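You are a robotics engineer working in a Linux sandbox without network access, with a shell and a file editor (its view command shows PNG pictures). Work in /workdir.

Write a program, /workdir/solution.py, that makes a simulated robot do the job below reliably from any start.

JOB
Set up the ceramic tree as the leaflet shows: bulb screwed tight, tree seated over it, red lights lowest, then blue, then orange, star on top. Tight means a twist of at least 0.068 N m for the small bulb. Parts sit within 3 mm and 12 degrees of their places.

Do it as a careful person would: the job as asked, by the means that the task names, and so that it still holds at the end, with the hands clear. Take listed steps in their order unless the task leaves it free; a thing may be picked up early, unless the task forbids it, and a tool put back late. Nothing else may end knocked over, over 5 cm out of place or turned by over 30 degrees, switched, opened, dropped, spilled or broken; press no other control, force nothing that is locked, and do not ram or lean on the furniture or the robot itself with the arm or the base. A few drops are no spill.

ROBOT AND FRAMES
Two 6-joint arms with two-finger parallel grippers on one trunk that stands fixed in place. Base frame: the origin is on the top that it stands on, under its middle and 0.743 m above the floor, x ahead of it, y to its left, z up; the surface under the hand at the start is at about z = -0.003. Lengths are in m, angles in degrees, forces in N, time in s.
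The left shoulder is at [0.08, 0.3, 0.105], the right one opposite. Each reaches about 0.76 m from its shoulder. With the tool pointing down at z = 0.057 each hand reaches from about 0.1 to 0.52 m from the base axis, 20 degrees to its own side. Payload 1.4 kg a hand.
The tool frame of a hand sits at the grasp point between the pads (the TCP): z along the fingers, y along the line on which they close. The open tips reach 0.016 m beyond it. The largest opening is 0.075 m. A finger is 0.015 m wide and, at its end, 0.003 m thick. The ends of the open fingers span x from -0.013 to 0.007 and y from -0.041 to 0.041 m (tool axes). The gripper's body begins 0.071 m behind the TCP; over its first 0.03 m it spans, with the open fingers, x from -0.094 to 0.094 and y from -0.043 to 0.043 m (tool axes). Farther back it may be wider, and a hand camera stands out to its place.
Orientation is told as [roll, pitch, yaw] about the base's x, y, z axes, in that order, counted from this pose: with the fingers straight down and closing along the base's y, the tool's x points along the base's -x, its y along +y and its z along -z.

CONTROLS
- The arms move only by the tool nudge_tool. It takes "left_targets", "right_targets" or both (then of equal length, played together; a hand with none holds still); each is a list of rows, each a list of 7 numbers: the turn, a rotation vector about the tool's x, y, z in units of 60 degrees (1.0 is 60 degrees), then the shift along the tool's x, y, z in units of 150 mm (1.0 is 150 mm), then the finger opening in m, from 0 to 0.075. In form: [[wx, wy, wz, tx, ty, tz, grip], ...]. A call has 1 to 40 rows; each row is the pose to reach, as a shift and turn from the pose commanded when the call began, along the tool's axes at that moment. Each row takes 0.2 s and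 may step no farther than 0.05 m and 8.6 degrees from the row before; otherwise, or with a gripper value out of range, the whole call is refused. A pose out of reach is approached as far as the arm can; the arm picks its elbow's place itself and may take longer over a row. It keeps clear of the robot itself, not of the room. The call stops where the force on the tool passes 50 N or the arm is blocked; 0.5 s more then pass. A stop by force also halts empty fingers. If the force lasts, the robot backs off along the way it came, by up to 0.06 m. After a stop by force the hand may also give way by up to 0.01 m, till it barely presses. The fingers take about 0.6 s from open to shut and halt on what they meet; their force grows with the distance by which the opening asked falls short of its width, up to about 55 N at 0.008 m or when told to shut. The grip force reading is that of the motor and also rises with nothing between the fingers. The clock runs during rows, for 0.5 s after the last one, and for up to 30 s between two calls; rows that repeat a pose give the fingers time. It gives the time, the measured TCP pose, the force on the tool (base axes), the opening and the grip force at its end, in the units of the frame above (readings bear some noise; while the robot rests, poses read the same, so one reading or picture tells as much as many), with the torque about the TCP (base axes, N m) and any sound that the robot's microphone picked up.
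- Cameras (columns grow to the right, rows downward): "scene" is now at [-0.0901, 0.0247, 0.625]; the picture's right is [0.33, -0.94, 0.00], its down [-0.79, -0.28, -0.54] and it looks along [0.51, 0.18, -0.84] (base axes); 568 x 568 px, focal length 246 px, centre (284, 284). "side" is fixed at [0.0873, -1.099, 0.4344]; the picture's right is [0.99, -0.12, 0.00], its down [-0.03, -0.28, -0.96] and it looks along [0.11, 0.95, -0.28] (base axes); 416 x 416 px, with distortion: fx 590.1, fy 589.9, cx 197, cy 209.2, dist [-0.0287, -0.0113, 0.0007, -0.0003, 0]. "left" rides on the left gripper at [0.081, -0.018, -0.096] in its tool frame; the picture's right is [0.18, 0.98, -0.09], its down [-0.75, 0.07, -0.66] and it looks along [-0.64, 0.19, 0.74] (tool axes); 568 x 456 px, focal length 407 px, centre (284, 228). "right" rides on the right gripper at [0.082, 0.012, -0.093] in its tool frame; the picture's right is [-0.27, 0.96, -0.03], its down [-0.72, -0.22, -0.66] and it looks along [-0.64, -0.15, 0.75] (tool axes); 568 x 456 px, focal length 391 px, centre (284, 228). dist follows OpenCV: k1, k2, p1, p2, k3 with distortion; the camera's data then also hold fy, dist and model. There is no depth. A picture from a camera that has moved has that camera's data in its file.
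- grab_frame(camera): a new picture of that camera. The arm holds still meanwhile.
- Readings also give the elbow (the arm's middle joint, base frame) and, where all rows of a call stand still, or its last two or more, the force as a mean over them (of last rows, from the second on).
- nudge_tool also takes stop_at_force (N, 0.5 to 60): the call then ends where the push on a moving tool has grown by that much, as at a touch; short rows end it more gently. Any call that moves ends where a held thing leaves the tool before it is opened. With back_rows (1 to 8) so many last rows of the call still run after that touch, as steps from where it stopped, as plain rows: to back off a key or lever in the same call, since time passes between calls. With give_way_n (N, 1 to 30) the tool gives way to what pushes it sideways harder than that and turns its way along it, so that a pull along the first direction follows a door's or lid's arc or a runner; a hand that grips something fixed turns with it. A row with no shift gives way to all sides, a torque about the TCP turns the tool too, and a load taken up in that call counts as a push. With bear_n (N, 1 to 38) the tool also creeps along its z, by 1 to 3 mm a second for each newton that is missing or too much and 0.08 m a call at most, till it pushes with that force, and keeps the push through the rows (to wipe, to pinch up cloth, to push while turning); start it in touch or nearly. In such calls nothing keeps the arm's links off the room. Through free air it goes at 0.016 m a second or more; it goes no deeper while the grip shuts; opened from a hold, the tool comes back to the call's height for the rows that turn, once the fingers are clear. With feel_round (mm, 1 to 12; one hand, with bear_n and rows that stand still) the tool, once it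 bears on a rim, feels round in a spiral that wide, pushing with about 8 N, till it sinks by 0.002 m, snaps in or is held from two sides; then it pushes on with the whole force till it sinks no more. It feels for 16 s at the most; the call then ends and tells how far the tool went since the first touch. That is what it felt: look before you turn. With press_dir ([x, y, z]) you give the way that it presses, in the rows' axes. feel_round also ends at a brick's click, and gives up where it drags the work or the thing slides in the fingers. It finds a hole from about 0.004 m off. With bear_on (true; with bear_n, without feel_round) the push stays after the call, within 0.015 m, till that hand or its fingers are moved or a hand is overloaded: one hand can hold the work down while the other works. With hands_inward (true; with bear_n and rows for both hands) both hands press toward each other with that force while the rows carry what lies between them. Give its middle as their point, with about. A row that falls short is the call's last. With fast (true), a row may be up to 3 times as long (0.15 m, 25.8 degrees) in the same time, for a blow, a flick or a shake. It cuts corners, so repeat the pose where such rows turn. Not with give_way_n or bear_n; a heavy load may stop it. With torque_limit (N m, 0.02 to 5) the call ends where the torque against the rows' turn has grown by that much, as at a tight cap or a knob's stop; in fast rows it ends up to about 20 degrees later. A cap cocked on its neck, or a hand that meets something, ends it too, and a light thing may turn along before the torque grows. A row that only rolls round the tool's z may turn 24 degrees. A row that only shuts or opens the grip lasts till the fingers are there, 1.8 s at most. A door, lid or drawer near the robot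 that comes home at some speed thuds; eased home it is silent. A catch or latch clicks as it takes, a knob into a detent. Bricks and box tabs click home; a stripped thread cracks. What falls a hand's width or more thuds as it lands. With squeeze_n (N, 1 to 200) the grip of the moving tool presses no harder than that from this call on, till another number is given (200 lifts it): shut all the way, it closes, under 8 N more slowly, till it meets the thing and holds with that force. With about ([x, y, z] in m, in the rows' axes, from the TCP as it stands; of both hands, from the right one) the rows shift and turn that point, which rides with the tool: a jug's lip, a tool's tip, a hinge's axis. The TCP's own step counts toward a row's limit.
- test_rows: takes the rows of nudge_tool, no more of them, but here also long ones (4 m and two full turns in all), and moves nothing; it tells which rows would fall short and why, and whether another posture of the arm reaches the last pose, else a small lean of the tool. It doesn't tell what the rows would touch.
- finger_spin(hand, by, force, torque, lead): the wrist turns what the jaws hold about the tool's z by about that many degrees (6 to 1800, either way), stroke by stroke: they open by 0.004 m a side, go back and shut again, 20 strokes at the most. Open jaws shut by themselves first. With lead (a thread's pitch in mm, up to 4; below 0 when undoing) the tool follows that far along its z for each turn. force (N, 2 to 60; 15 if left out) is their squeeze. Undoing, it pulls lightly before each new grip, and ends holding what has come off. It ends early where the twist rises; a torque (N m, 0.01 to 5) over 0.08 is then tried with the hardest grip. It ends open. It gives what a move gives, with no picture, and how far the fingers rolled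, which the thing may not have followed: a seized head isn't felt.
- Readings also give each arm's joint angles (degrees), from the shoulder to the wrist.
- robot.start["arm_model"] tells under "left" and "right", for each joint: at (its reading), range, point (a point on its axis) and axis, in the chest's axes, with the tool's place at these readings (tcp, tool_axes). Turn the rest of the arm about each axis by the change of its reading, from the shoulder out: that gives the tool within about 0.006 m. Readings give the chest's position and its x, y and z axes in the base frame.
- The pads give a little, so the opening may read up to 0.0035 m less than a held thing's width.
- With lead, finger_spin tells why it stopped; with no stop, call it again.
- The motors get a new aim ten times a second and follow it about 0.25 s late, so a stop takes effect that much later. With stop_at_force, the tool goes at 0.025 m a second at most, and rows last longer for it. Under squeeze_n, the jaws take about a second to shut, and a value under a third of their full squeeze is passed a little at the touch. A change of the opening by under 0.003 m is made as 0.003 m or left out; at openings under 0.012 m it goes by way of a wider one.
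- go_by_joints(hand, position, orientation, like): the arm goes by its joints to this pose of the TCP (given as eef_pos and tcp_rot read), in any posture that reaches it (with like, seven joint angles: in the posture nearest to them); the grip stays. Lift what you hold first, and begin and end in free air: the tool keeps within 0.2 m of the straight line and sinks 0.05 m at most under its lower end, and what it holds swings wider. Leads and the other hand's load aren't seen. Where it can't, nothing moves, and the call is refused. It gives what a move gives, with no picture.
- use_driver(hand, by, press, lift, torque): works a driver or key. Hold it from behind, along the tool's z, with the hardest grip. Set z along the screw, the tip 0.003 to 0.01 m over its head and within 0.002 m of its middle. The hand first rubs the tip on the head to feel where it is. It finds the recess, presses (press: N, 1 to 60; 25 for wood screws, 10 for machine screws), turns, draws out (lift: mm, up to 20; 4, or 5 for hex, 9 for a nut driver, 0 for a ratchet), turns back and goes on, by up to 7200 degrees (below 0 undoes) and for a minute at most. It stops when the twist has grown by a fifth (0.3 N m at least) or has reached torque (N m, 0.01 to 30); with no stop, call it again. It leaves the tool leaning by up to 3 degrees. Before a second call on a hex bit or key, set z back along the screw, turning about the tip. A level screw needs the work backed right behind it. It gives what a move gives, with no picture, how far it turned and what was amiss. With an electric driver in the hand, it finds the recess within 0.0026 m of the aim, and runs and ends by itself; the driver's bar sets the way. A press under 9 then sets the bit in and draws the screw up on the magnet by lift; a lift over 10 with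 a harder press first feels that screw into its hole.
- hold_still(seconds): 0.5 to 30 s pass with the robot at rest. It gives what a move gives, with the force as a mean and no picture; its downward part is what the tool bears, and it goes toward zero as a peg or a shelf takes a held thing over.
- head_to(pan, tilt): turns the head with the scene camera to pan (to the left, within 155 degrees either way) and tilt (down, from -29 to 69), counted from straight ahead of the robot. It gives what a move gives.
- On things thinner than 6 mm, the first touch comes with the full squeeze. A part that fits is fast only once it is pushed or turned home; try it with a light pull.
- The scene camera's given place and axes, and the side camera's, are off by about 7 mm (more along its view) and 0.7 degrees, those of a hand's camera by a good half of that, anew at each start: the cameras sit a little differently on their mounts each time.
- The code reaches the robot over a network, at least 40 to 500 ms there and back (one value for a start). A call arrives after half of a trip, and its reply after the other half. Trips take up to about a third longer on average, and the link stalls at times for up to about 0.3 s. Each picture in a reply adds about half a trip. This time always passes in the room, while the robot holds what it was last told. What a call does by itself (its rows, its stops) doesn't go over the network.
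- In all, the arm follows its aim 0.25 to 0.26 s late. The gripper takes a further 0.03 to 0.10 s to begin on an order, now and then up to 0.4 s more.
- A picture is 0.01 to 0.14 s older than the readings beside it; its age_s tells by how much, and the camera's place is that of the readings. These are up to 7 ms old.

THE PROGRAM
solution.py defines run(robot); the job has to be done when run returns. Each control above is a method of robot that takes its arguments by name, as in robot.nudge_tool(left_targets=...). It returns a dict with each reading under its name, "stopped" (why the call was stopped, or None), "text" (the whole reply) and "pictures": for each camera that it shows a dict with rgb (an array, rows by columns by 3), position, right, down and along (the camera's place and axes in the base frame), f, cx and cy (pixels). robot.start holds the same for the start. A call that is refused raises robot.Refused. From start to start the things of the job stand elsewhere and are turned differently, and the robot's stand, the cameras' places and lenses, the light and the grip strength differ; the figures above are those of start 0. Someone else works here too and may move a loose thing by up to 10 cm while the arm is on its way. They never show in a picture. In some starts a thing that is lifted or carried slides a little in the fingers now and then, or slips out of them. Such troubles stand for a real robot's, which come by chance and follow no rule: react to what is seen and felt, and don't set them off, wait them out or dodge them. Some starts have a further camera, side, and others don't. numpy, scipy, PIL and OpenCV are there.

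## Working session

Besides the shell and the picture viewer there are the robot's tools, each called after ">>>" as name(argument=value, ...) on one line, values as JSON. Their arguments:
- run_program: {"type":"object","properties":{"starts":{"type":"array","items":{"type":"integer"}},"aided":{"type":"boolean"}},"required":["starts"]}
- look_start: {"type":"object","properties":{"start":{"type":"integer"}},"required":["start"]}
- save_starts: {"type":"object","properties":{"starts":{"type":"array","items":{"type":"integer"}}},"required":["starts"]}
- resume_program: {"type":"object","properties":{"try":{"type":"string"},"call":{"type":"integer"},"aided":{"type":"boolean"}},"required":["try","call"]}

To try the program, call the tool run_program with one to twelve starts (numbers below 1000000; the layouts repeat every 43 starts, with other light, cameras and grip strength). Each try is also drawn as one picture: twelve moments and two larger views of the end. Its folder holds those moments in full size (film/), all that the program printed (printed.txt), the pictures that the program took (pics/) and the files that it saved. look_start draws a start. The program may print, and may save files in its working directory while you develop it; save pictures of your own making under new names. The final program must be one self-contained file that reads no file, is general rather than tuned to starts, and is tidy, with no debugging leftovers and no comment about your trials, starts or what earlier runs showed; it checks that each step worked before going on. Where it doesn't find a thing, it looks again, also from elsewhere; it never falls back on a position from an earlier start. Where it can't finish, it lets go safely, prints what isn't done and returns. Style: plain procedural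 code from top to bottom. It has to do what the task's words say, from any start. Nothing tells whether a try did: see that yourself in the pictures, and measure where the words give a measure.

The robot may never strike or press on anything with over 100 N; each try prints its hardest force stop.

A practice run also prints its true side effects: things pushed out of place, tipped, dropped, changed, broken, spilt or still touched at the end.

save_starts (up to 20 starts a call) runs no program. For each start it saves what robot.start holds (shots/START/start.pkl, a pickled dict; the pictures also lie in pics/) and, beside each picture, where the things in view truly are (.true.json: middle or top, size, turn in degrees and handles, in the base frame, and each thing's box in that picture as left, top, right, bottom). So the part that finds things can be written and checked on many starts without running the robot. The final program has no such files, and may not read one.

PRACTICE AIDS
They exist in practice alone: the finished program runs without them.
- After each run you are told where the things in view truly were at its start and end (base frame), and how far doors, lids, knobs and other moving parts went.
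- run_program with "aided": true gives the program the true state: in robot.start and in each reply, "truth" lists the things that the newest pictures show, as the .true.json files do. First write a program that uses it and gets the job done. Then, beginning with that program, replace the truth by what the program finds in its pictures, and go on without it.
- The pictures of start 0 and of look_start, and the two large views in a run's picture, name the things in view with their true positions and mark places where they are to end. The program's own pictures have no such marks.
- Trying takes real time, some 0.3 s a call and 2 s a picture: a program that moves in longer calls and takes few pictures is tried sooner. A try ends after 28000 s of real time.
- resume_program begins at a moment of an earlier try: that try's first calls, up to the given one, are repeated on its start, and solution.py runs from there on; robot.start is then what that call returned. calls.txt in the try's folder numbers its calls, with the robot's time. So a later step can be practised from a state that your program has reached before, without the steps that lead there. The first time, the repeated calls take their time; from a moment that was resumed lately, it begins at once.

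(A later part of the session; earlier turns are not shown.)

```bash
cd /workdir && cat mk.sh && cat fin.py && python fin.py && wc -l final.py && timeout 500 python dry.py 20 | tail -20
```

```text
#!/bin/bash
# mk.sh [max steps, snapshot paths...] : dev build
cd /workdir; cat src/*.py dev_rec.py > solution.py
if [ -n "$1" ]; then echo "STEPS_MAX=$1" >> solution.py; shift; echo "RESUME=[$(for p in "$@"; do echo -n "'/workdir/$p',"; done)]" >> solution.py; fi
[ -f dev_extra.py ] && cat dev_extra.py >> solution.py
python -c "import solution"
# builds final.py from src without the DEV lines, and lints it
import glob,re,ast,builtins,collections
s='\n\n\n'.join(open(f).read().strip('\n') for f in sorted(glob.glob('/workdir/src/*.py')))+'\n'
s=''.join(l for l in s.splitlines(True) if not l.rstrip().endswith('# DEV'))
open('/workdir/final.py','w').write(s)
t=ast.parse(s)
loads=collections.Counter(n.id for n in ast.walk(t) if isinstance(n,ast.Name) and isinstance(n.ctx,ast.Load))
top=set()
for n in t.body:
    if isinstance(n,(ast.FunctionDef,ast.ClassDef)): names=[n.name]
    elif isinstance(n,ast.Assign): names=[m.id for x in n.targets for m in ast.walk(x) if isinstance(m,ast.Name)]
    elif isinstance(n,(ast.Import,ast.ImportFrom)): names=[a.asname or a.name for a in n.names]
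    else: names=[]
    for x in names:
        if x in top: print('twice',x)
        top.add(x)
        if not loads[x] and x!='run': print('unused',x)
for n in t.body:
    if isinstance(n,ast.FunctionDef):
        st={m.id for m in ast.walk(n) if isinstance(m,ast.Name) and isinstance(m.ctx,ast.Store)}|{m.arg for m in ast.walk(n) if isinstance(m,ast.arg)}|{m.name for m in ast.walk(n) if isinstance(m,ast.FunctionDef) and m is not n}|{m.name for m in ast.walk(n) if isinstance(m,ast.ExceptHandler) and m.name}
        ld={m.id for m in ast.walk(n) if isinstance(m,ast.Name) and isinstance(m.ctx,ast.Load)}
        if st-ld-{'_'}: print(n.name,'unused',st-ld-{'_'})
        if ld-st-top-set(dir(builtins)): print(n.name,'undefined',ld-st-top-set(dir(builtins)))
        if st&top: print(n.name,'shadows',st&top)
ra={n.attr for n in ast.walk(t) if isinstance(n,ast.Attribute) and isinstance(n.ctx,ast.Load)}
wa={n.attr for n in ast.walk(t) if isinstance(n,ast.Attribute) and isinstance(n.ctx,ast.Store)}|{k.arg for n in ast.walk(t) if isinstance(n,ast.Call) and getattr(n.func,'id','')=='Record' for k in n.keywords}
print('never read',wa-ra)
print('long',[i for i,l in enumerate(s.splitlines(),1) if len(l)>120], 'blank',len(re.findall('\n\n\n\n',s)),'lines',s.count('\n'))
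tree_guesses unused {'score'}
never read set()
long [] blank 0 lines 2742
2742 final.py
20 cpu 73 things 17 moves buL0 trL1 reL1 reL1 reL1 reR2 blL1 blL2 blR2 blR4 orL1 orR2 orR3 orR-6 orR3 stL0 | nowatch 0 | The tree is set up.
```

```bash
cd /workdir && diff -r src_031 src
```

```text
diff -r src_031/c_shapes.py src/c_shapes.py
40c40,41
< GIRTH = {"tree": 10.4, "star": 5.8, "bulb": 11.1, **dict.fromkeys(LIGHTS, 6.2)}  # half its width where it is held
---
> # Half of each thing's width where it is held.
> GIRTH = {"tree": 10.4, "base": 22, "star": 5.8, "bulb": 11.1, **dict.fromkeys(LIGHTS, 6.2)}
diff -r src_031/f_world.py src/f_world.py
140a141,151
> @contextlib.contextmanager
> def supposing(thing, T):
>     """Lets a thing count as having the pose T for a while."""
>     before = thing.on, thing.anchor, S.x[thing.slot]
>     thing.on, thing.anchor, S.x[thing.slot] = None, shift(0, 0, -table_height()) @ T, 0
>     try:
>         yield
>     finally:
>         thing.on, thing.anchor, S.x[thing.slot] = before
> 
> 
diff -r src_031/k_grasp.py src/k_grasp.py
209a210,215
> def ending_at(tools, height):
>     """Poses of the tool, raised or lowered till the fingers end at this height."""
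>     lowest = (carry(tools, FINGER_BALLS[:, :3])[..., 2] - FINGER_BALLS[:, 3]).min(1)
>     return shift(0, 0, height - lowest) @ tools
> 
> 
218,220c224
<     lowest = (carry(tools, FINGER_BALLS[:, :3])[..., 2] - FINGER_BALLS[:, 3]).min(1)
<     tools = shift(0, 0, ground + 0.002 - lowest) @ tools
<     anchor, pose, best = thing.anchor, pose_of(thing), (np.inf,)
---
>     tools, pose, best = ending_at(tools, ground + 0.002), pose_of(thing), (np.inf,)
226,227c230,231
<             thing.anchor = anchor @ shift(*far * 0.01 * way @ pose[:3, :3])
<             after, thing.anchor = min(taking_cost(thing), 40) + S.random.uniform(0, 2), anchor
---
>             with supposing(thing, shift(*far * 0.01 * way) @ pose):
>                 after = min(taking_cost(thing), 40) + S.random.uniform(0, 2)
236a241,276
> def site_cost(T):
>     """What the most awkward of the tree's lower cups would cost, if the base had the pose T."""
>     base, tree = the("base"), the("tree")
>     holds, hold_costs = holds_for("red")
>     others = [thing for thing in S.things if thing not in (base, tree)]
>     with supposing(base, T), supposing(tree, seat_pose(seats_for("tree")[0])):
>         return max((cost_table("red", seat_pose(seat), holds, others, True).min((0, 2)) + hold_costs).min()
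>                    for seat in seats_for("red") + seats_for("blue"))
> 
> 
> def best_slide():
>     """The hand, its hold and the new pose for a base that stands where some cup is hard to reach; else None."""
>     base, pose = the("base"), pose_of(the("base"))
>     least, best = site_cost(pose), None
>     if least < AWKWARD:
>         return None
>     holds = turn(2, np.arange(4) * np.pi / 2)[:, None] @ turn(1, np.arange(150, 211, 15) * DEG) @ shift(*-FINGERTIP)
>     holds = ending_at(holds.reshape(-1, 4, 4), 30.3 * MM * size())  # on the square that keys the tree
>     walls = things_solids([base] + riders(base)) + room_solids("left") + room_solids("right")
>     ways = np.r_[np.zeros((1, 3)), lathe([(0.042, 0), (0.085, 0)], count=10)]
>     for way, yaw in itertools.product(ways, (0, 20 * DEG, -20 * DEG)):
>         upset = 2 * abs(yaw) + 1500 * length(way) ** 2  # it should stay as near as can be to where it stands
>         gaps = np.array([distance_to(wall, spot_on(base, (0, 0, 8)) + np.linspace(0, way, 6)) for wall in walls])
>         if upset > least or (gaps < np.minimum(gaps[:, :1] - 0.001, 0.066 * size())).any():
>             continue
>         goal = shift(*way) @ pose @ turn(2, yaw)
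>         after = site_cost(goal) + upset + 4 * angle_between(holds[:, :3, 2], -UP)
>         for hand in SIDE:
>             cost = after + sum(work_cost(hand, T @ holds, width_of("base", holds[0]) + TO_TAKE, 0.05, [base],
>                                          marks_of(base)) for T in (pose, goal)) / 2
>             if cost.min() < least:
>                 least, best = cost.min(), (hand, holds[cost.argmin()], goal)
>     S.log("best slide", least, best and (best[0], move_size(inv(pose) @ best[2]) / U6, angle_between(best[1][:3, 2], -UP) / DEG))  # DEV
>     return best
> 
> 
242,244c282,283
<         before, tree.on, tree.anchor = tree.anchor, seat.on, seat.anchor
<         hemmed_in = [thing for thing in near if taking_cost(thing) > 3]
<         tree.on, tree.anchor = None, before
---
>         with supposing(tree, seat_pose(seat)):
>             hemmed_in = [thing for thing in near if taking_cost(thing) > 3]
diff -r src_031/l_skills.py src/l_skills.py
62c62
< def take(hand, thing, hold):
---
> def grip_at(hand, thing, hold):
90a91,96
> 
> 
> def take(hand, thing, hold):
>     """Grips a thing, lifts it, and checks that it has come along."""
>     kind = thing.kind
>     grip_at(hand, thing, hold)
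292a299,313
> 
> 
> def slide_base(hand, hold, goal):
>     """Slides the base over the table to a new pose, which is then measured anew."""
>     base = the("base")
>     S.at_work, base.tries = (hand, base), base.tries + 1
>     grip_at(hand, base, hold)
>     ride_on(base, hand)
>     try:
>         glide(hand, goal @ hold_on(base), False, 0.06)
>     finally:
>         let_go(hand, base, None)
>     base.sure = False
>     lift_off(hand, 0.05)
>     S.at_work = None
diff -r src_031/z_run.py src/z_run.py
171a172,175
>     slide = the("tree").on is None and the("base").tries < 5 and best_slide()
>     if slide:
>         slide_base(*slide)
>         return True
```

```bash
cd /workdir && cat src/z_run.py && sed -n 1,140p src/l_skills.py && ls runs/032_start180 | grep snap
```

```text
# ---------------------------------------------------------------- the job

def get_ready():
    """Lifts both hands straight out of the work, measures how their cameras sit, and looks over the table."""
    first_view = take_picture("scene")
    for hand in SIDE:
        reset_aim(hand)
        raised = S.arm[hand].joints + np.array([0, -25, -3, 0, 0, 0]) * DEG
        raised[3] = 86 * DEG
        follow(hand, [raised, parked(hand)], pace=0.7)
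        for opening in (0.04, 0.075):
            set_grip(hand, opening)
            find_fingers(hand)
    S.overview = keep_view(scan_table(None))
    find_bottles(S.overview)
    find_bottles(first_view)
    find_bottles(scan_table(-25))


def learn_arm(hand):
    """Looks at the big things from a few postures, so that the filter knows the arm's faults before it works."""
    for kinds in (LANDMARKS, ["base"], ["board"]):
        points = np.concatenate([marks_of(the(kind)) for kind in kinds])
        with contextlib.suppress(Trouble):
            go_and_look(points, (0.19, 0.28), [], hands=[hand], gap=0.04)


def sits_in(thing, seat):
    """Whether a thing is within 3 mm and 12 degrees of a seat."""
    T = inv(seat_pose(seat)) @ pose_of(thing)
    if thing.kind == "bulb":  # anywhere along its thread
        T[2, 3] -= np.clip(T[2, 3], -0.009, 0.002)
    turned = abs(wrap(heading(T[:, 0]), np.pi / 2)) if thing.kind in ("star", "tree") else 0
    tilted = angle_between(T[:3, 2], UP)
    return thing.on not in SIDE and length(T[:3, 3]) < 0.003 and np.hypot(tilted, turned) < 12 * DEG


def still_to_do(kind):
    """The things of a kind that are in no seat, and the seats that are empty."""
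    things, seats = all_of(kind), seats_for(kind)
    return ([thing for thing in things if not any(sits_in(thing, seat) for seat in seats)],
            [seat for seat in seats if not any(sits_in(thing, seat) for thing in things)])


def lose(thing):
    """Gives up a thing's place, so that it is searched for anew."""
    S.log("lost", thing.kind, thing.number)  # DEV
    if thing.kind in LANDMARKS:
        for hand in SIDE:
            park(hand)
    else:
        middle = spot_on(thing, (0, 0, MIDDLE[thing.kind]))
        S.lost_at.append(middle)
        if thing.on in all_of("tree", "base"):  # it may still be there, so the arms go on keeping clear of it
            S.ghosts.append((thing.kind, rod(middle, middle, MIDDLE[thing.kind] * MM)))
    forget(thing)


def check_on(thing):
    """Looks at a thing from other sides; it counts as lost unless two views show it."""
    tree, earlier, shown = the("tree"), [], 0
    thing.checked, thing.misses = True, 0
    if thing.kind in LANDMARKS and not (tree.on and thing in (tree, tree.on)):
        return lose(thing)
    unsettle(thing, 400 * wobble(thing) + doubt_of(2, 2, middle_of(thing)) * (thing is tree))
    while len(earlier) < 3 + shown and shown < 2:
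        shown += bool(go_and_look(marks_of(thing), (0.16, 0.24), earlier, thing, steep=(25, 75)).shown[thing])
    S.log("check_on", thing.kind, thing.number, shown, len(earlier))  # DEV
    if shown < 2 and not riders(thing) and not (thing.kind == "bulb" and S.tight):
        lose(thing)
    thing.misses = 0


def search():
    """Looks for missing things: where one was lost, round the board, then all over the table."""
    for place in S.lost_at[::-1]:
        survey(place, 0.14, 7)
    survey(pose_of(the("board"))[:3, 3], 0.17, 3 if S.lost_at else 10)
    S.lost_at = []
    survey(np.array([0.3, 0, 0]), 0.5, 30)
    S.ghosts = [ghost for ghost in S.ghosts if ghost[0] in missing()]


def inspect():
    """Looks round the tree till each light and the star has been seen once more."""
    unseen, earlier = all_of("star", *LIGHTS), []
    points = np.array([spot_on(thing, (0, 0, 1.8 * MIDDLE[thing.kind])) for thing in unseen])
    while unseen and len(earlier) < 5:
        shown = go_and_look(points, (0.17, 0.26), earlier, steep=(25, 80)).shown
        unseen = [thing for thing in unseen if not shown[thing]]
    S.log("inspect", len(earlier), [thing.number for thing in unseen])  # DEV
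    for thing in unseen:
        check_on(thing)
    S.inspected = True


def recover():
    """After a mishap: gets the hand clear, and finds out what has become of the thing that it worked on."""
    hand, thing = S.at_work
    arm, S.at_work = S.arm[hand], None
    thing.tries += 1
    if thing.on == hand and not is_holding(hand, thing):
        ride_on(thing, None)
    if thing.on == hand:
        unsettle(thing, 200 * wobble(thing))
    else:
        thing.misses = MISSES
        unload(hand)
        if arm.grip == 0:
            set_grip(hand, max(arm.width + TO_TAKE, 0.022))
    try:
        lift_off(hand, LIFT[thing.kind] if thing.on == hand else 0.022)
    finally:
        S.arm[OTHER[hand]].busy = []


MISSES = 3  # so many pictures in a row against a thing's place call for a closer look


def take_stock():
    """Finds all things at first, and later those that aren't where they were."""
    for thing in all_of(*LANDMARKS):
        if thing.misses >= MISSES:
            check_on(thing)
    find_landmarks()
    for thing in list(S.things):
        if thing.misses >= MISSES and thing.kind not in LANDMARKS:
            check_on(thing)
    if not S.surveyed:
        correct_room(S.overview)
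        for hand in SIDE:
            learn_arm(hand)
    if S.lost_at or not S.surveyed:
        S.surveyed = True
        search()


def go_on_with(thing):
    """After a mishap with a thing that is still held: tries once more to seat it, or sets it down to begin anew."""
    seats = still_to_do(thing.kind)[1]
    due = next(kind for kind in ORDER if still_to_do(kind)[1])
    if thing.kind == due != "tree" and thing.tries % 3 and thing.misses < MISSES and seats[0].on.misses < 2:
        move = next_move([thing], seats)
        if move.cost < AWKWARD:
            return carry_out(move)
    put_aside(thing.on, thing)
    thing.misses = MISSES
    the("base").sure &= thing.kind != "tree"


def get_on_with(move):
    """Carries out a move, unless its thing lies in so tight a place that it is better pushed out first."""
    thing, setback = move.thing, 5 * min(move.thing.tries, 2)
    if move.cost + setback > 1.5 * AWKWARD and spot_on(thing, (0, 0, MIDDLE[thing.kind]))[2] < table_height() + 0.03:
        push_cost, *how = best_push(thing)
        if push_cost + EXTRA_MOVE < move.taking + setback:
            return push(thing, *how)
    if not np.isfinite(move.cost):
        lose(thing)
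        raise Trouble("no way was found to take the %s to its place" % thing.kind)
    carry_out(move)


def do_next():
    """Does the next piece of the job; False if there is none that can be done."""
    for thing in riders("left") + riders("right"):
        go_on_with(thing)
        return True
    take_stock()
    slide = the("tree").on is None and the("base").tries < 5 and best_slide()
    if slide:
        slide_base(*slide)
        return True
    for kind in ORDER:
        loose, seats = still_to_do(kind)
        doubtful = [thing for thing in loose if not thing.checked]
        if doubtful:
            check_on(doubtful[0])
        elif seats and loose:
            get_on_with(move_for_tree() if kind == "tree" else next_move(loose, seats))
        elif seats:
            search()
            return bool(still_to_do(kind)[0])
        elif kind == "bulb" and not S.tight:
            screw_in()
        else:
            continue
        return True
    if S.inspected:
        return False
    inspect()
    return True


def finish():
    """Sets down what is held, takes the hands away, and tells what isn't done."""
    for hand in SIDE:
        with contextlib.suppress(Trouble):
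            for thing in riders(hand):
                put_aside(hand, thing)
    for hand in SIDE:
        with contextlib.suppress(Trouble):
            park(hand)
    undone = ["%d x %s not in place" % (len(still_to_do(kind)[1]), kind) for kind in ORDER if still_to_do(kind)[1]]
    undone += ["bulb not tight"] * (not S.tight)
    print("Not done: " + ", ".join(undone) if undone else "The tree is set up.")


def run(robot):
    begin(robot)
    get_ready()
    mishaps = 0
    for _ in range(110):
        S.snap("next")  # DEV
        try:
            if S.at_work:
                recover()
            if mishaps == 9 or not do_next():
                break
            mishaps = 0
        except Exception as trouble:
            S.log("TROUBLE", trouble if isinstance(trouble, Trouble) else traceback.format_exc())  # DEV
            print("Mishap:", trouble)
            mishaps = min(mishaps + 1, 9)
    finish()

# ---------------------------------------------------------------- taking and putting

def glide(hand, goal, free=True, pace=0.2):
    """Takes the tool slowly along a straight line."""
    now = tool_at(hand)
    move = move_size(inv(now) @ goal)
    shares = np.linspace(0, 1, int(length(move[:3]) / 0.012) + 2)[1:, None]
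    way = joints_for(hand, now @ small_move(shares * move))
    if (joint_room(hand, way) < -1.5 * DEG).any():
        raise Trouble("the %s hand can't reach" % hand)
    if not follow(hand, list(way), free=free, pace=pace):
        raise Trouble("the %s hand was stopped" % hand)


def standoff(hand, T):
    """A roomy pose near T, with a free straight line between the two."""
    arm = S.arm[hand]
    ways = unit(np.r_[[UP, UP / 2 - T[:3, 2]], lathe([(0.7, 1), (1, 0.3)], count=8)])
    poses = shift(*(ways[:, None] * np.array([0, 0.008, 0.016, 0.027, 0.04])[:, None]).T) @ T
    q = joints_for(hand, poses)
    gap = clearance(hand, np.nan_to_num(q).reshape(-1, 6), all_solids(hand), max(arm.opening, arm.grip), load_of(hand))
    gap = np.where(joint_room(hand, q) > 2 * DEG, gap.reshape(q.shape[:2]), -1)
    worth = np.minimum(gap, 0.022) - 0.03 * length((poses - T)[..., :3, 3]) - 0.03 * length((poses - T)[..., :2, 3])
    worth[1:][np.minimum.accumulate(gap[1:]) < min(gap[0, 0] - 0.0005, 0.006)] = -2
    return poses[np.unravel_index(worth.argmax(), worth.shape)]


def views_of(hand, thing):
    """Looks with a hand, and with the other one if that is watching; tells what each made of the thing."""
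    return [look(eye, thing).shown[thing] for eye in (OTHER[hand], hand) if eye == hand or S.arm[eye].busy]


def confirm(hand, thing):
    """Looks, and makes sure that the pictures don't speak against the thing being where it should be."""
    if thing.on == hand and not is_holding(hand, thing):
        raise Trouble("the %s has left the fingers" % thing.kind)
    verdicts = views_of(hand, thing)
    if False in verdicts and True not in verdicts:
        raise Trouble("the %s is not seen where it was" % thing.kind)


def is_holding(hand, thing):
    return S.arm[hand].width > width_of(thing.kind, hold_on(thing)) - 0.0065


def roomy(hand, thing, T, least):
    """The widest opening that leaves the fingers as much room outside as inside, at and above the pose T."""
    spare, gaps = np.arange(least, 0.024, 0.003), []
    openings = np.minimum(width_of(thing.kind, inv(pose_of(thing)) @ T) + spare, 0.075)
    solids = things_solids([thing]) + room_solids(hand) + [box(shift(0, 0, table_height() - 1), (2, 2, 1))]
    for opening in openings:
        balls = hand_balls(hand, opening)
        at = carry(shift(0, 0, np.array([0, 0.011, 0.022])) @ T, balls[:, :3]).reshape(-1, 3)
        gaps.append([(distance_to(solid, at) - np.tile(balls[:, 3], 3)).min() for solid in solids])
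    return openings[(gaps >= np.minimum(np.array(gaps[0]) - 0.0007, spare[:, None] / 2)).all(1).cumprod().sum() - 1]


SQUEEZE = {"tree": 45, "bulb": 14}


def grip_at(hand, thing, hold):
    """Goes down round a thing, with its eye on it, and grips it."""
    kind, width = thing.kind, width_of(thing.kind, hold)
    planned, pads = pose_of(thing) @ hold, (0, 0, 0.011)

    def goal(lift):
        off = miss_of(planned, pose_of(thing) @ hold, pads)
        if length(off[:3]) > 0.012 or angle_between(pose_of(thing)[:3, 2], (planned @ inv(hold))[:3, 2]) > 12 * DEG:
            raise Trouble("the %s has moved" % kind)
        return shift(*off[:3] + UP * lift) @ planned

    thing.taken_from = pose_of(thing)
    set_grip(hand, roomy(hand, thing, planned, TO_TAKE))
    travel(hand, joints_for(hand, standoff(hand, goal(0.022))))
    confirm(hand, thing)
    glide(hand, goal(0.022))
    confirm(hand, thing)
    for lift, within in [(0.008, (1.5, 1.5, 2.5)), (0, (1.3, 1.3, 1))]:
        edge_to(hand, goal(lift), pads, within, 2.5, 3)
        confirm(hand, thing)
    edge_to(hand, goal(0), pads, (1.6, 1.6, 1.2), 3, 2)
    S.log("take", kind, thing.number, "miss", miss_of(tool_at(hand), goal(0), pads) / U6)  # DEV
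    if length(miss_of(tool_at(hand), goal(0), pads)[:3]) > 0.0045:
        raise Trouble("the fingers don't get round the %s" % kind)
    set_grip(hand, 0, squeeze_n=SQUEEZE.get(kind, 20))
    S.log("  width", S.arm[hand].width / MM, width / MM, "force", S.reply[hand + "_gripper_force"])  # DEV
    if not -0.0065 < S.arm[hand].width - width < 0.003:
        set_grip(hand, width + TO_TAKE)
        raise Trouble("the fingers did not get hold of the %s" % kind)


def take(hand, thing, hold):
    """Grips a thing, lifts it, and checks that it has come along."""
    kind = thing.kind
    grip_at(hand, thing, hold)
    pinch(hand, thing)
    if kind == "tree":
        S.arm[hand].weight, start = 5.0, tool_at(hand)
        for lift in (0.018, 0.03):
            glide(hand, shift(0, 0, lift) @ start)
    lift_off(hand, LIFT[kind] - 0.03 * (kind == "tree"))
    confirm(hand, thing)


def pinch(hand, thing):
    """Notes that a thing now rides on a hand, squarely between the pads."""
    jog(thing.on)
    ride_on(thing, hand)
    pads = inv(thing.anchor) @ shift(0, 0, 0.011)
    unsettle(thing, doubt_of(np.array([0.5, 2, 0.5]), np.array([3, 2, 3]), scaled(pads, 1 / size())))
    x = with_changes()
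    T = inv(tool_at(hand, x=x)) @ pose_of(thing, x)
    if abs(pads[2, 1]) < 0.7:
        assume_zero(np.c_[point_of(T, (0, 0, pads[2, 3]))[:, 1], T[:, 1, 2]], [0.25 * MM, 1.2 * DEG])
        ride_on(thing, hand)
    S.arm[hand].opening = width_of(thing.kind, pads)


def jog(thing, amount=40):
    """Notes that a big thing, and what it stands on, may have been pushed a little."""
    if thing in S.things:
        unsettle(thing, amount * wobble(thing))
        jog(thing.on, amount)


def lift_off(hand, height):
    """Straight up, then away to where there is room."""
    for share in (1, 0.6, 0.3):
        if joint_room(hand, joints_for(hand, shift(0, 0, share * height) @ tool_at(hand))) > -DEG:
            glide(hand, shift(0, 0, share * height) @ tool_at(hand), False, 0.12)
            break
    glide(hand, standoff(hand, tool_at(hand)))


def unload(hand):
    """Stops bearing a weight, or pressing down."""
    arm = S.arm[hand]
    if arm.weight:
        arm.weight = 0.0
snap_0016.pkl
snap_0096.pkl
snap_0126.pkl
snap_0134.pkl
snap_0158.pkl
snap_0166.pkl
snap_0188.pkl
snap_0226.pkl
snap_0272.pkl
snap_0630.pkl
snap_0648.pkl
snap_0692.pkl
snap_0745.pkl
snap_0753.pkl
snap_0844.pkl
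snap_0852.pkl
snap_0935.pkl
snap_0942.pkl
snap_0970.pkl
snap_1036.pkl
snap_1043.pkl
snap_1090.pkl
snap_1124.pkl
snap_1156.pkl
snap_1180.pkl
snap_1188.pkl
snap_1275.pkl
snap_1283.pkl
snap_1329.pkl
snap_1364.pkl
snap_1394.pkl
snap_1427.pkl
snap_1461.pkl
snap_1476.pkl
snap_1521.pkl
snap_1553.pkl
snap_1585.pkl
snap_1616.pkl
snap_1648.pkl
snap_1680.pkl
snap_1716.pkl
snap_1753.pkl
snap_1786.pkl
snap_1819.pkl
snap_1852.pkl
snap_1886.pkl
snap_1918.pkl
snap_1952.pkl
snap_1968.pkl
snap_2010.pkl
snap_2043.pkl
snap_2104.pkl
snap_2111.pkl
snap_2159.pkl
snap_2193.pkl
snap_2225.pkl
snap_2258.pkl
snap_2272.pkl
snap_2320.pkl
snap_2352.pkl
snap_2373.pkl
snap_2382.pkl
snap_2431.pkl
snap_2464.pkl
snap_2497.pkl
snap_2505.pkl
snap_2552.pkl
snap_2572.pkl
snap_2582.pkl
snap_2632.pkl
snap_2665.pkl
snap_2698.pkl
snap_2759.pkl
snap_2768.pkl
snap_2813.pkl
snap_2844.pkl
snap_2875.pkl
snap_2905.pkl
snap_2936.pkl
snap_2974.pkl
snap_3007.pkl
snap_3040.pkl
snap_3072.pkl
snap_3102.pkl
snap_3133.pkl
snap_3164.pkl
snap_3200.pkl
snap_3233.pkl
snap_3253.pkl
snap_3261.pkl
snap_3311.pkl
snap_3341.pkl
snap_3372.pkl
snap_3405.pkl
snap_3439.pkl
snap_3472.pkl
snap_3503.pkl
snap_3535.pkl
snap_3567.pkl
snap_3583.pkl
snap_3590.pkl
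snap_3635.pkl
snap_3667.pkl
snap_3697.pkl
snap_3728.pkl
snap_3760.pkl
snap_3792.pkl
snap_3822.pkl
snap_3852.pkl
snap_3883.pkl
```

```bash
cd /workdir && ls dev_extra.py 2>/dev/null; ./mk.sh 999 runs/032_start180/snap_0188.pkl && tail -3 solution.py && grep -n "TROUBLE\|lost\|snap\|next" runs/032_start180/log.txt | head -40
```

```text
U6=np.array([MM]*3+[DEG]*3)
STEPS_MAX=999
RESUME=['/workdir/runs/032_start180/snap_0188.pkl',]
4:16 25s p7 SNAP next
33:96 220s p36 SNAP next
38:126 281s p46 TROUBLE the base is not seen where it was
39:126 281s p46 SNAP next
41:134 302s p46 SNAP next
46:158 346s p54 TROUBLE the base is not seen where it was
47:158 346s p54 SNAP next
49:166 370s p54 SNAP next
50:166 370s p54 lost base 0
56:188 428s p60 lost bulb 104
57:188 428s p60 SNAP next
65:226 494s p73 SNAP next
74:272 557s p93 SNAP next
140:630 1085s p159 SNAP next
147:648 1119s p165 TROUBLE the left hand was stopped
148:648 1119s p165 SNAP next
149:652 1126s p165 lost tree 1
159:692 1192s p179 SNAP next
170:745 1273s p194 TROUBLE the tree is not seen where it was
171:745 1273s p194 SNAP next
173:753 1295s p194 SNAP next
174:753 1295s p194 lost tree 1
198:844 1450s p220 TROUBLE the tree does not go into its place
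199:844 1450s p220 SNAP next
201:852 1471s p220 SNAP next
202:852 1471s p220 lost tree 1
224:935 1607s p244 TROUBLE the tree does not go into its place
225:935 1607s p244 SNAP next
227:942 1626s p244 SNAP next
228:942 1626s p244 lost tree 1
238:970 1684s p253 TROUBLE the left hand was stopped
239:970 1684s p253 SNAP next
240:974 1690s p253 lost tree 1
258:1036 1788s p273 TROUBLE the tree does not go into its place
259:1036 1788s p273 SNAP next
261:1043 1805s p273 SNAP next
262:1043 1805s p273 lost tree 1
274:1090 1884s p289 SNAP next
281:1124 1930s p300 SNAP next
288:1156 1969s p311 SNAP next
```

>>> resume_program(try="032_start180", call=188)

```text
start 180: the program ran to its end; ended at 2196 s after 943 calls; force stops 0; side effects: none; picture: runs/033_start180/film.png
truly, at the start (base frame, m): tree base middle [0.259, 0.216, 0.013], turned -63.0 degrees; ceramic tree middle [0.28, 0.43, 0.085], turned 27.0 degrees; peg light middle [0.303, 0.038, 0.011], turned 32.0 degrees; peg light middle [0.209, -0.107, 0.016], turned -95.0 degrees; peg light middle [0.244, -0.149, 0.011], turned 94.0 degrees; peg light middle [0.184, -0.017, 0.016], turned -107.0 degrees; peg light middle [0.167, -0.099, 0.016], turned -135.0 degrees; peg light middle [0.211, 0.058, 0.011], turned -89.0 degrees; peg light middle [0.25, -0.116, 0.016], turned 164.0 degrees; peg light middle [0.266, 0.044, 0.011], turned -135.0 degrees; peg light middle [0.217, -0.066, 0.016], turned -112.0 degrees; peg light middle [0.337, -0.1, 0.011], turned -3.0 degrees; peg light middle [0.302, -0.163, 0.011], turned 144.0 degrees; peg light middle [0.181, 0.065, 0.011], turned -48.0 degrees; star middle [0.308, -0.085, 0.027], turned -87.0 degrees; small bulb middle [0.368,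 0.014, 0.003], turned 64.0 degrees
truly, at the end (base frame, m): tree base middle [0.206, 0.266, 0.013], turned -83.0 degrees; ceramic tree middle [0.206, 0.265, 0.115], turned 7.0 degrees; peg light middle [0.15, 0.309, 0.049], turned 35.0 degrees; peg light middle [0.249, 0.321, 0.049], turned -59.0 degrees; peg light middle [0.162, 0.209, 0.049], turned 70.0 degrees; peg light middle [0.261, 0.222, 0.049], turned -123.0 degrees; peg light middle [0.149, 0.259, 0.094], turned 171.0 degrees; peg light middle [0.212, 0.209, 0.094], turned -50.0 degrees; peg light middle [0.199, 0.322, 0.094], turned 81.0 degrees; peg light middle [0.262, 0.272, 0.094], turned -2.0 degrees; peg light middle [0.239, 0.239, 0.139], turned 18.0 degrees; peg light middle [0.173, 0.292, 0.139], turned 170.0 degrees; peg light middle [0.18, 0.233, 0.139], turned 126.0 degrees; peg light middle [0.231, 0.298, 0.139], turned 80.0 degrees; star middle [0.205, 0.265, 0.228], turned 7.0 degrees; small bulb middle [0.206, 0.266, 0.049], turned 42.0 degrees
The tree is set up.
```

```bash
cd /workdir && head -70 runs/033_start180/log.txt | cut -c1-220; grep -c TROUBLE runs/033_start180/log.txt
```

```text
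188 0s p0 SNAP next
192 436s p2 found bulb 1010 0 [True, True] [321.6,77.0,-0.7] tilt 85
192 436s p2 best slide 7.21 ('left', array([ 1.93466847e+01, -3.72787579e+01, -1.26862708e-03, -5.27260015e-20,
        2.01543249e-19, -2.00000000e+01]), np.float64(0.00011459665254114654))
206 487s p6 take base 0 miss [0.8,-0.4,-1.5,0.1,-1.3,0.3]
207 489s p6   width 44 44.5 force 17.5
212 501s p6 SNAP next
214 504s p7 settle base left 5
217 513s p8 settle base left 5
217 513s p8 best slide 4.57 ('left', array([ 4.18473720e+01, -3.57735298e+00,  2.38928544e-03,  3.88251304e-19,
       -3.88251302e-19, -2.88956456e-18]), np.float64(0.00011459665254114654))
230 558s p12 take base 0 miss [2.3,-0.7,-1.5,-0.1,-0.4,0.2]
231 560s p12   width 44 44.5 force 18.7
236 572s p12 SNAP next
238 574s p13 settle base left 5
241 584s p14 settle base left 5
241 584s p14 best slide 4.73 ('left', array([ 4.18337609e+01, -3.73315516e+00,  7.21654859e-04,  2.74276574e-19,
        1.48244885e-20, -5.45423799e-17]), np.float64(0.00011459665254114654))
255 633s p18 take base 0 miss [2.1,-0.9,-1.5,-0.8,-0.8,-0.3]
256 637s p18   width 44 44.5 force 17.8
261 649s p18 SNAP next
263 651s p19 settle base left 6
266 660s p20 settle base left 6
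266 660s p20 best slide 4.98 ('left', array([ 4.17373316e+01, -4.68989873e+00, -3.10092714e-04, -2.12118604e-27,
        9.70628260e-20, -3.12739205e-16]), np.float64(0.00011459665254114654))
280 710s p24 take base 0 miss [1.6,-0.5,-1.7,-0.7,-1.1,0.0]
281 714s p24   width 44 44.5 force 16.8
286 726s p24 SNAP next
289 733s p25 settle base left 8
292 742s p26 settle base left 9
292 742s p26 move bulb 1010 right None cost 8.46 lean -90
308 772s p30 take bulb 1010 miss [1.2,1.0,0.3,0.3,-0.1,-0.4]
309 775s p30   width 20.7 22.5 force 13.8
318 788s p34   bring bulb 8 [0.7,0.1,-0.5] slip [-1.7,-0.8,-0.4,-0.6,3.1,0.8] [0.6,-0.3,1.2] 
320 790s p35   bring bulb 1.5 [-0.8,-0.2,-0.8] slip [-1.8,-0.8,-0.3,-0.6,3.2,1.2] [0.3,-0.3,1.7] 
325 796s p37 put bulb [0.9,-6.9,-2.1,-9.5,1.5,-0.0]
325 796s p37 SNAP next
325 796s p37 move bulb 1010 right ('bulb', 0) cost 2.8 lean -60
338 813s p41 take bulb 1010 miss [1.6,0.2,-1.3,-0.1,-0.4,0.2]
339 816s p41   width 20.9 22.4 force 13.6
347 831s p44 no watch no place to look from
350 835s p45   bring bulb 10 [0.5,-0.4,1.8] slip [-0.1,0.1,-0.5,0.5,0.0,0.0] [-0.4,-0.4,0.4] 
352 837s p46   bring bulb 4 [0.7,0.6,0.6] slip [-0.1,0.1,-0.5,0.5,0.0,0.1] [-0.8,1.3,0.9] 
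354 839s p47   bring bulb 0 [-0.4,0.7,0.3] slip [-0.0,0.1,-0.4,0.7,-0.0,0.1] [-1.7,0.4,1.4] 
360 849s p49 put bulb [0.0,0.1,-0.1,0.6,-0.2,-1.2]
360 849s p49 SNAP next
383 895s p52     [0.0,-0.1,3.7] [-0.5,0.4,2.6,0.4,-0.1,-0.5]
386 898s p53 stroke 82 squeeze 6 twist 0.00889 idle 0.0211 height 35.6
392 911s p54     [-1.4,-0.1,5.6] [-0.8,0.2,1.4,0.5,-0.1,-0.6]
395 913s p55 stroke 165 squeeze 6 twist 0.00889 idle 0.0211 height 35.1
401 927s p56     [-1.5,-0.8,3.7] [-0.3,0.3,3.0,0.4,-0.2,-0.7]
404 929s p57 stroke 248 squeeze 6 twist -0.00778 idle 0.0211 height 34.4
410 943s p58     [-2.3,0.4,6.3] [0.2,0.3,0.8,0.5,-0.1,-0.5]
413 946s p59 stroke 330 squeeze 6 twist 0.0222 idle 0.0211 height 33.8
419 959s p60     [-0.4,0.0,3.7] [-0.5,0.3,3.1,0.4,-0.1,-0.4]
422 961s p61 stroke 413 squeeze 6 twist -0.00778 idle 0.0211 height 33.2
428 975s p62     [-1.3,0.1,3.7] [0.1,0.3,1.3,0.4,0.0,-0.4]
431 977s p63 stroke 495 squeeze 6 twist -0.00778 idle 0.0211 height 32.5
447 1004s p64     [-0.9,-0.2,1.6] [0.4,-0.0,3.9,-0.2,-0.4,-0.4]
450 1007s p65 stroke 578 squeeze 6 twist 0.0156 idle 0.0211 height 31.9
466 1033s p66     [-1.9,-1.2,4.8] [-0.1,-0.1,1.2,-0.0,0.1,-0.2]
469 1036s p67 stroke 660 squeeze 6 twist 0.00889 idle 0.0211 height 31.4
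485 1062s p68     [-1.2,-1.3,2.2] [0.1,-0.1,3.6,-0.2,-0.4,-0.2]
488 1065s p69 stroke 743 squeeze 6 twist 0.00889 idle 0.0211 height 30.8
504 1092s p70     [-0.8,0.0,8.7] [-0.1,-0.3,1.6,0.3,0.0,-0.2]
507 1094s p71 stroke 825 squeeze 10 twist -0.0111 idle 0.0211 height 30.1
523 1120s p72     [-0.6,-0.6,9.5] [-0.6,-0.2,1.2,-0.1,-0.0,-0.2]
526 1123s p73 stroke 908 squeeze 10 twist 0.0422 idle 0.0211 height 29.6
534 1138s p74     [-1.2,0.6,9.3] [-0.6,-0.8,4.1,-0.1,0.2,-0.9]
537 1140s p75 stroke 930 squeeze 14 twist 0.119 idle 0.0211 height 29.2
0
```

View /workdir/runs/033_start180/film.png

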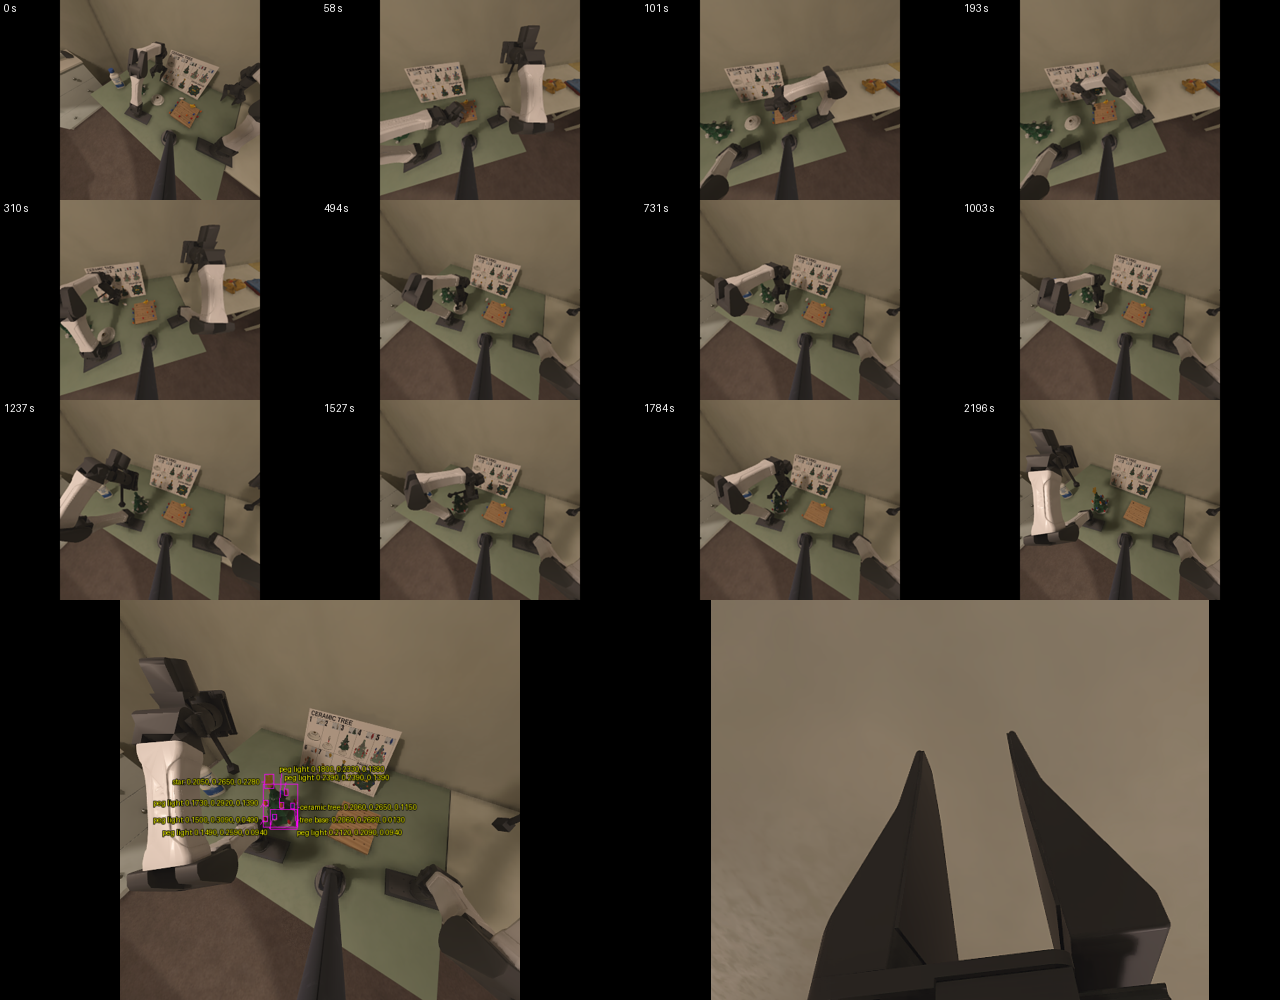

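```bash
cd /workdir && sed -n '204,242p' runs/033_start180/calls.txt | cut -c1-330; ls runs/033_start180 | grep -v "^v\|snap" | head; cat dev_rec.py | head -80
```

```text
204 484.0 s grab_frame
205 485.4 s nudge_tool
206 486.9 s nudge_tool
207 489.2 s nudge_tool
208 493.9 s nudge_tool
209 494.9 s nudge_tool
210 496.1 s nudge_tool
211 499.6 s nudge_tool
212 501.0 s nudge_tool
213 504.3 s nudge_tool
214 504.6 s grab_frame
215 510.9 s nudge_tool
216 513.0 s nudge_tool
217 513.2 s grab_frame
218 544.3 s nudge_tool
219 546.0 s nudge_tool
220 546.3 s grab_frame
221 548.4 s nudge_tool
222 548.7 s grab_frame
223 550.2 s nudge_tool
224 550.5 s grab_frame
225 552.0 s nudge_tool
226 553.3 s nudge_tool
227 554.5 s nudge_tool
228 554.7 s grab_frame
229 556.4 s nudge_tool
230 557.5 s nudge_tool
231 560.2 s nudge_tool
232 565.0 s nudge_tool
233 566.0 s nudge_tool
234 567.1 s nudge_tool
235 571.3 s nudge_tool
236 572.5 s nudge_tool
237 574.2 s nudge_tool
238 574.4 s grab_frame
239 581.0 s nudge_tool
240 583.7 s nudge_tool
241 584.0 s grab_frame
242 615.0 s nudge_tool
at.txt
calls.txt
film
film.png
log.txt
pics
printed.txt
rec.bin
solution.py


import pickle,time,traceback,os
class Rec:
    def __init__(s,r): s.r=r; s.log=[]; s.start=r.start; s.Refused=r.Refused; s.n=0; s.t=0; s.truth=r.start.get('truth'); s.pics=0
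    def put(s,x):
        with open('rec.bin','ab') as f: pickle.dump(x,f)
    def __getattr__(s,n):
        def f(**k):
            s.n+=1
            try: o=getattr(s.r,n)(**k)
            except s.r.Refused as e: s.put((n,k,str(e))); raise
            c=dict(o)
            if c.get('pictures'): c['pictures']={a:{x:(cv2.imencode('.png',np.asarray(y))[1] if x=='rgb' else y) for x,y in p.items()} for a,p in o['pictures'].items()}; s.pics+=1
            s.put((n,k,c)); s.t=o.get('time',s.t) or s.t
            if o.get('truth') and n=='grab_frame': s.truth=o['truth']
            if o.get('stopped') or n=='finger_spin' or 'out of reach' in o['text'] or 'sound' in o['text'].lower() or 'heard' in o['text'].lower(): _log('!!',n,o.get('stopped'),'|'.join(l for l in o['text'].split('\n') if not l.startswith(('left_','right_','chest','head ','time')))[:400])
            return o
        return f
def _fmt(a):
    if isinstance(a,np.ndarray): return str(np.round(a,1).tolist()).replace(' ','')
    if isinstance(a,float): return '%.3g'%a
    return str(a)
def _log(*a):
    with open('log.txt','a') as f: f.write('%d %.0fs p%d '%(REC.n,REC.t,REC.pics)+' '.join(_fmt(x) for x in a)+'\n')
def _plain(o,seen):
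    if isinstance(o,Record):
        if id(o) not in seen: seen[id(o)]=d={'__rec':1}; d.update({k:_plain(v,seen) for k,v in vars(o).items() if k not in ('robot','log','snap','fits','fit','dbg','numbers','reply','shown','drawn','spots','overview') or (k=='log' and o is not S)})
        return seen[id(o)]
    if isinstance(o,dict): return {k:_plain(v,seen) for k,v in o.items()}
    if isinstance(o,(list,tuple)): return type(o)(_plain(v,seen) for v in o)
    return o
def _back(o,seen):
    if isinstance(o,dict) and '__rec' in o:
        if id(o) not in seen: seen[id(o)]=r=Record(); vars(r).update({k:_back(v,seen) for k,v in o.items() if k!='__rec'})
        return seen[id(o)]
    if isinstance(o,dict): return {k:_back(v,seen) for k,v in o.items()}
    if isinstance(o,(list,tuple)): return type(o)(_back(v,seen) for v in o)
    return o
def _snap(name):
    _log('SNAP',name); d=_plain(S,{})
    for a in d['arm'].values(): a['view']={**a['view'],'rgb':np.zeros(a['view']['rgb'].shape[:2]+(0,)),'log':None}
    pickle.dump(d,open('snap_%04d.pkl'%REC.n,'wb'))
def _load(path):
    vars(S).update(vars(_back(pickle.load(open(path,'rb')),{}))); S.numbers=itertools.count(1000); S.fits=[]; vars(S).setdefault('ghosts',[]); [(vars(t).setdefault('missed',[]),vars(t).setdefault('backing',0)) for t in S.things]; S.bottles=[b if isinstance(b,Record) else Record(foot=b,radius=.037) for b in S.bottles]
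_take=take_picture; _LAST=[]
def _flush():
    if _LAST:
        v,n=_LAST.pop(); k=1.5; im=np.ascontiguousarray((255*(v.rgb[...,::-1]/255)**0.75).astype(np.uint8)); o=cv2.resize(im,None,fx=k,fy=k,interpolation=cv2.INTER_CUBIC)
        for f in getattr(v,'drawn',{}).values():
            if f is not None:
                for u,h in zip((pixels(v,carry(f.pose,f.edges.points))+.5)*k-.5,f.hit): cv2.circle(o,tuple((np.clip(u,-99,2000)*16).astype(int).tolist()),12,(0,255,0) if h else (255,0,255),-1,cv2.LINE_AA,4)
        if v.camera=='scene':
            for b in S.bottles: cv2.polylines(o,[(pixels(v,carry(inv(v.pose),lathe([(b.radius+.02,z)],b.foot)))*k).astype(np.int32) for z in (0,.23)],True,(0,0,255),1)
            if S.leaflet is not None: cv2.polylines(o,[(pixels(v,carry(inv(v.pose)@S.leaflet,LEAFLET[0].corners))*k).astype(np.int32)],True,(255,255,0))
        if S.at_work and S.at_work[1] in S.things: t=S.at_work[1]; open('at.txt','a').write('%d %d %d\n'%(n,*np.clip(pixels(v,point_of(inv(v.pose),spot_on(t,(0,0,MIDDLE[t.kind]*.6)))),0,568)))
        cv2.putText(o,'%d %s'%(n,v.camera),(3,18),0,0.7,(0,255,255),2); cv2.imwrite('v%03d.jpg'%n,o,[1,88])
    S.fits=[]
def take_picture(camera):
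    _flush(); v=_take(camera); v.drawn={}; _LAST.append((v,REC.pics)); return v
_track=track
def track(view,thing,*a,**k):
    r=_track(view,thing,*a,**k); d=getattr(view,'drawn',{}); old=d.get(thing.number)
    if thing.fit is not None and (old is None or thing.fit.share>old.share): d[thing.number]=thing.fit
    return r
def _report():
    for t in S.things:
        T=pose_of(t); _log(' ',t.number,t.kind,spot_on(t,(0,0,{'star':30.8,'bulb':26.6,'tree':93.5,'base':21.5,'board':7.6}.get(t.kind,19.4)))/MM,'tilt %.0f yaw %.0f'%(angle_between(T[:3,2],UP)/DEG,heading(T[:,0] if T[2,2]>.7 else T[:,2])/DEG))
_run=run; _begin=begin; RESUME=None; STEPS_MAX=999
def run(robot):
    global REC,begin,get_ready
    REC=Rec(robot); S.fits=[]; S.log=_log; S.snap=_snap; t0=time.time(); open('log.txt','w').close(); REC.put(robot.start)
    if RESUME:
        def off(p): _load(p); return sum(np.abs(told_pose(h,S.arm[h].joints)[:3,3]-robot.start[h+'_eef_pos']).sum() for h in SIDE)
        path=min(RESUME,key=off)
        def begin(r): _load(path); S.robot=r; REC.n=int(path[-8:-4]); S.reply=r.start
        def snap(name,left=[STEPS_MAX]):
            _snap(name); left[0]-=1
            if left[0]<0: raise SystemError('enough')
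        S.snap=snap
```

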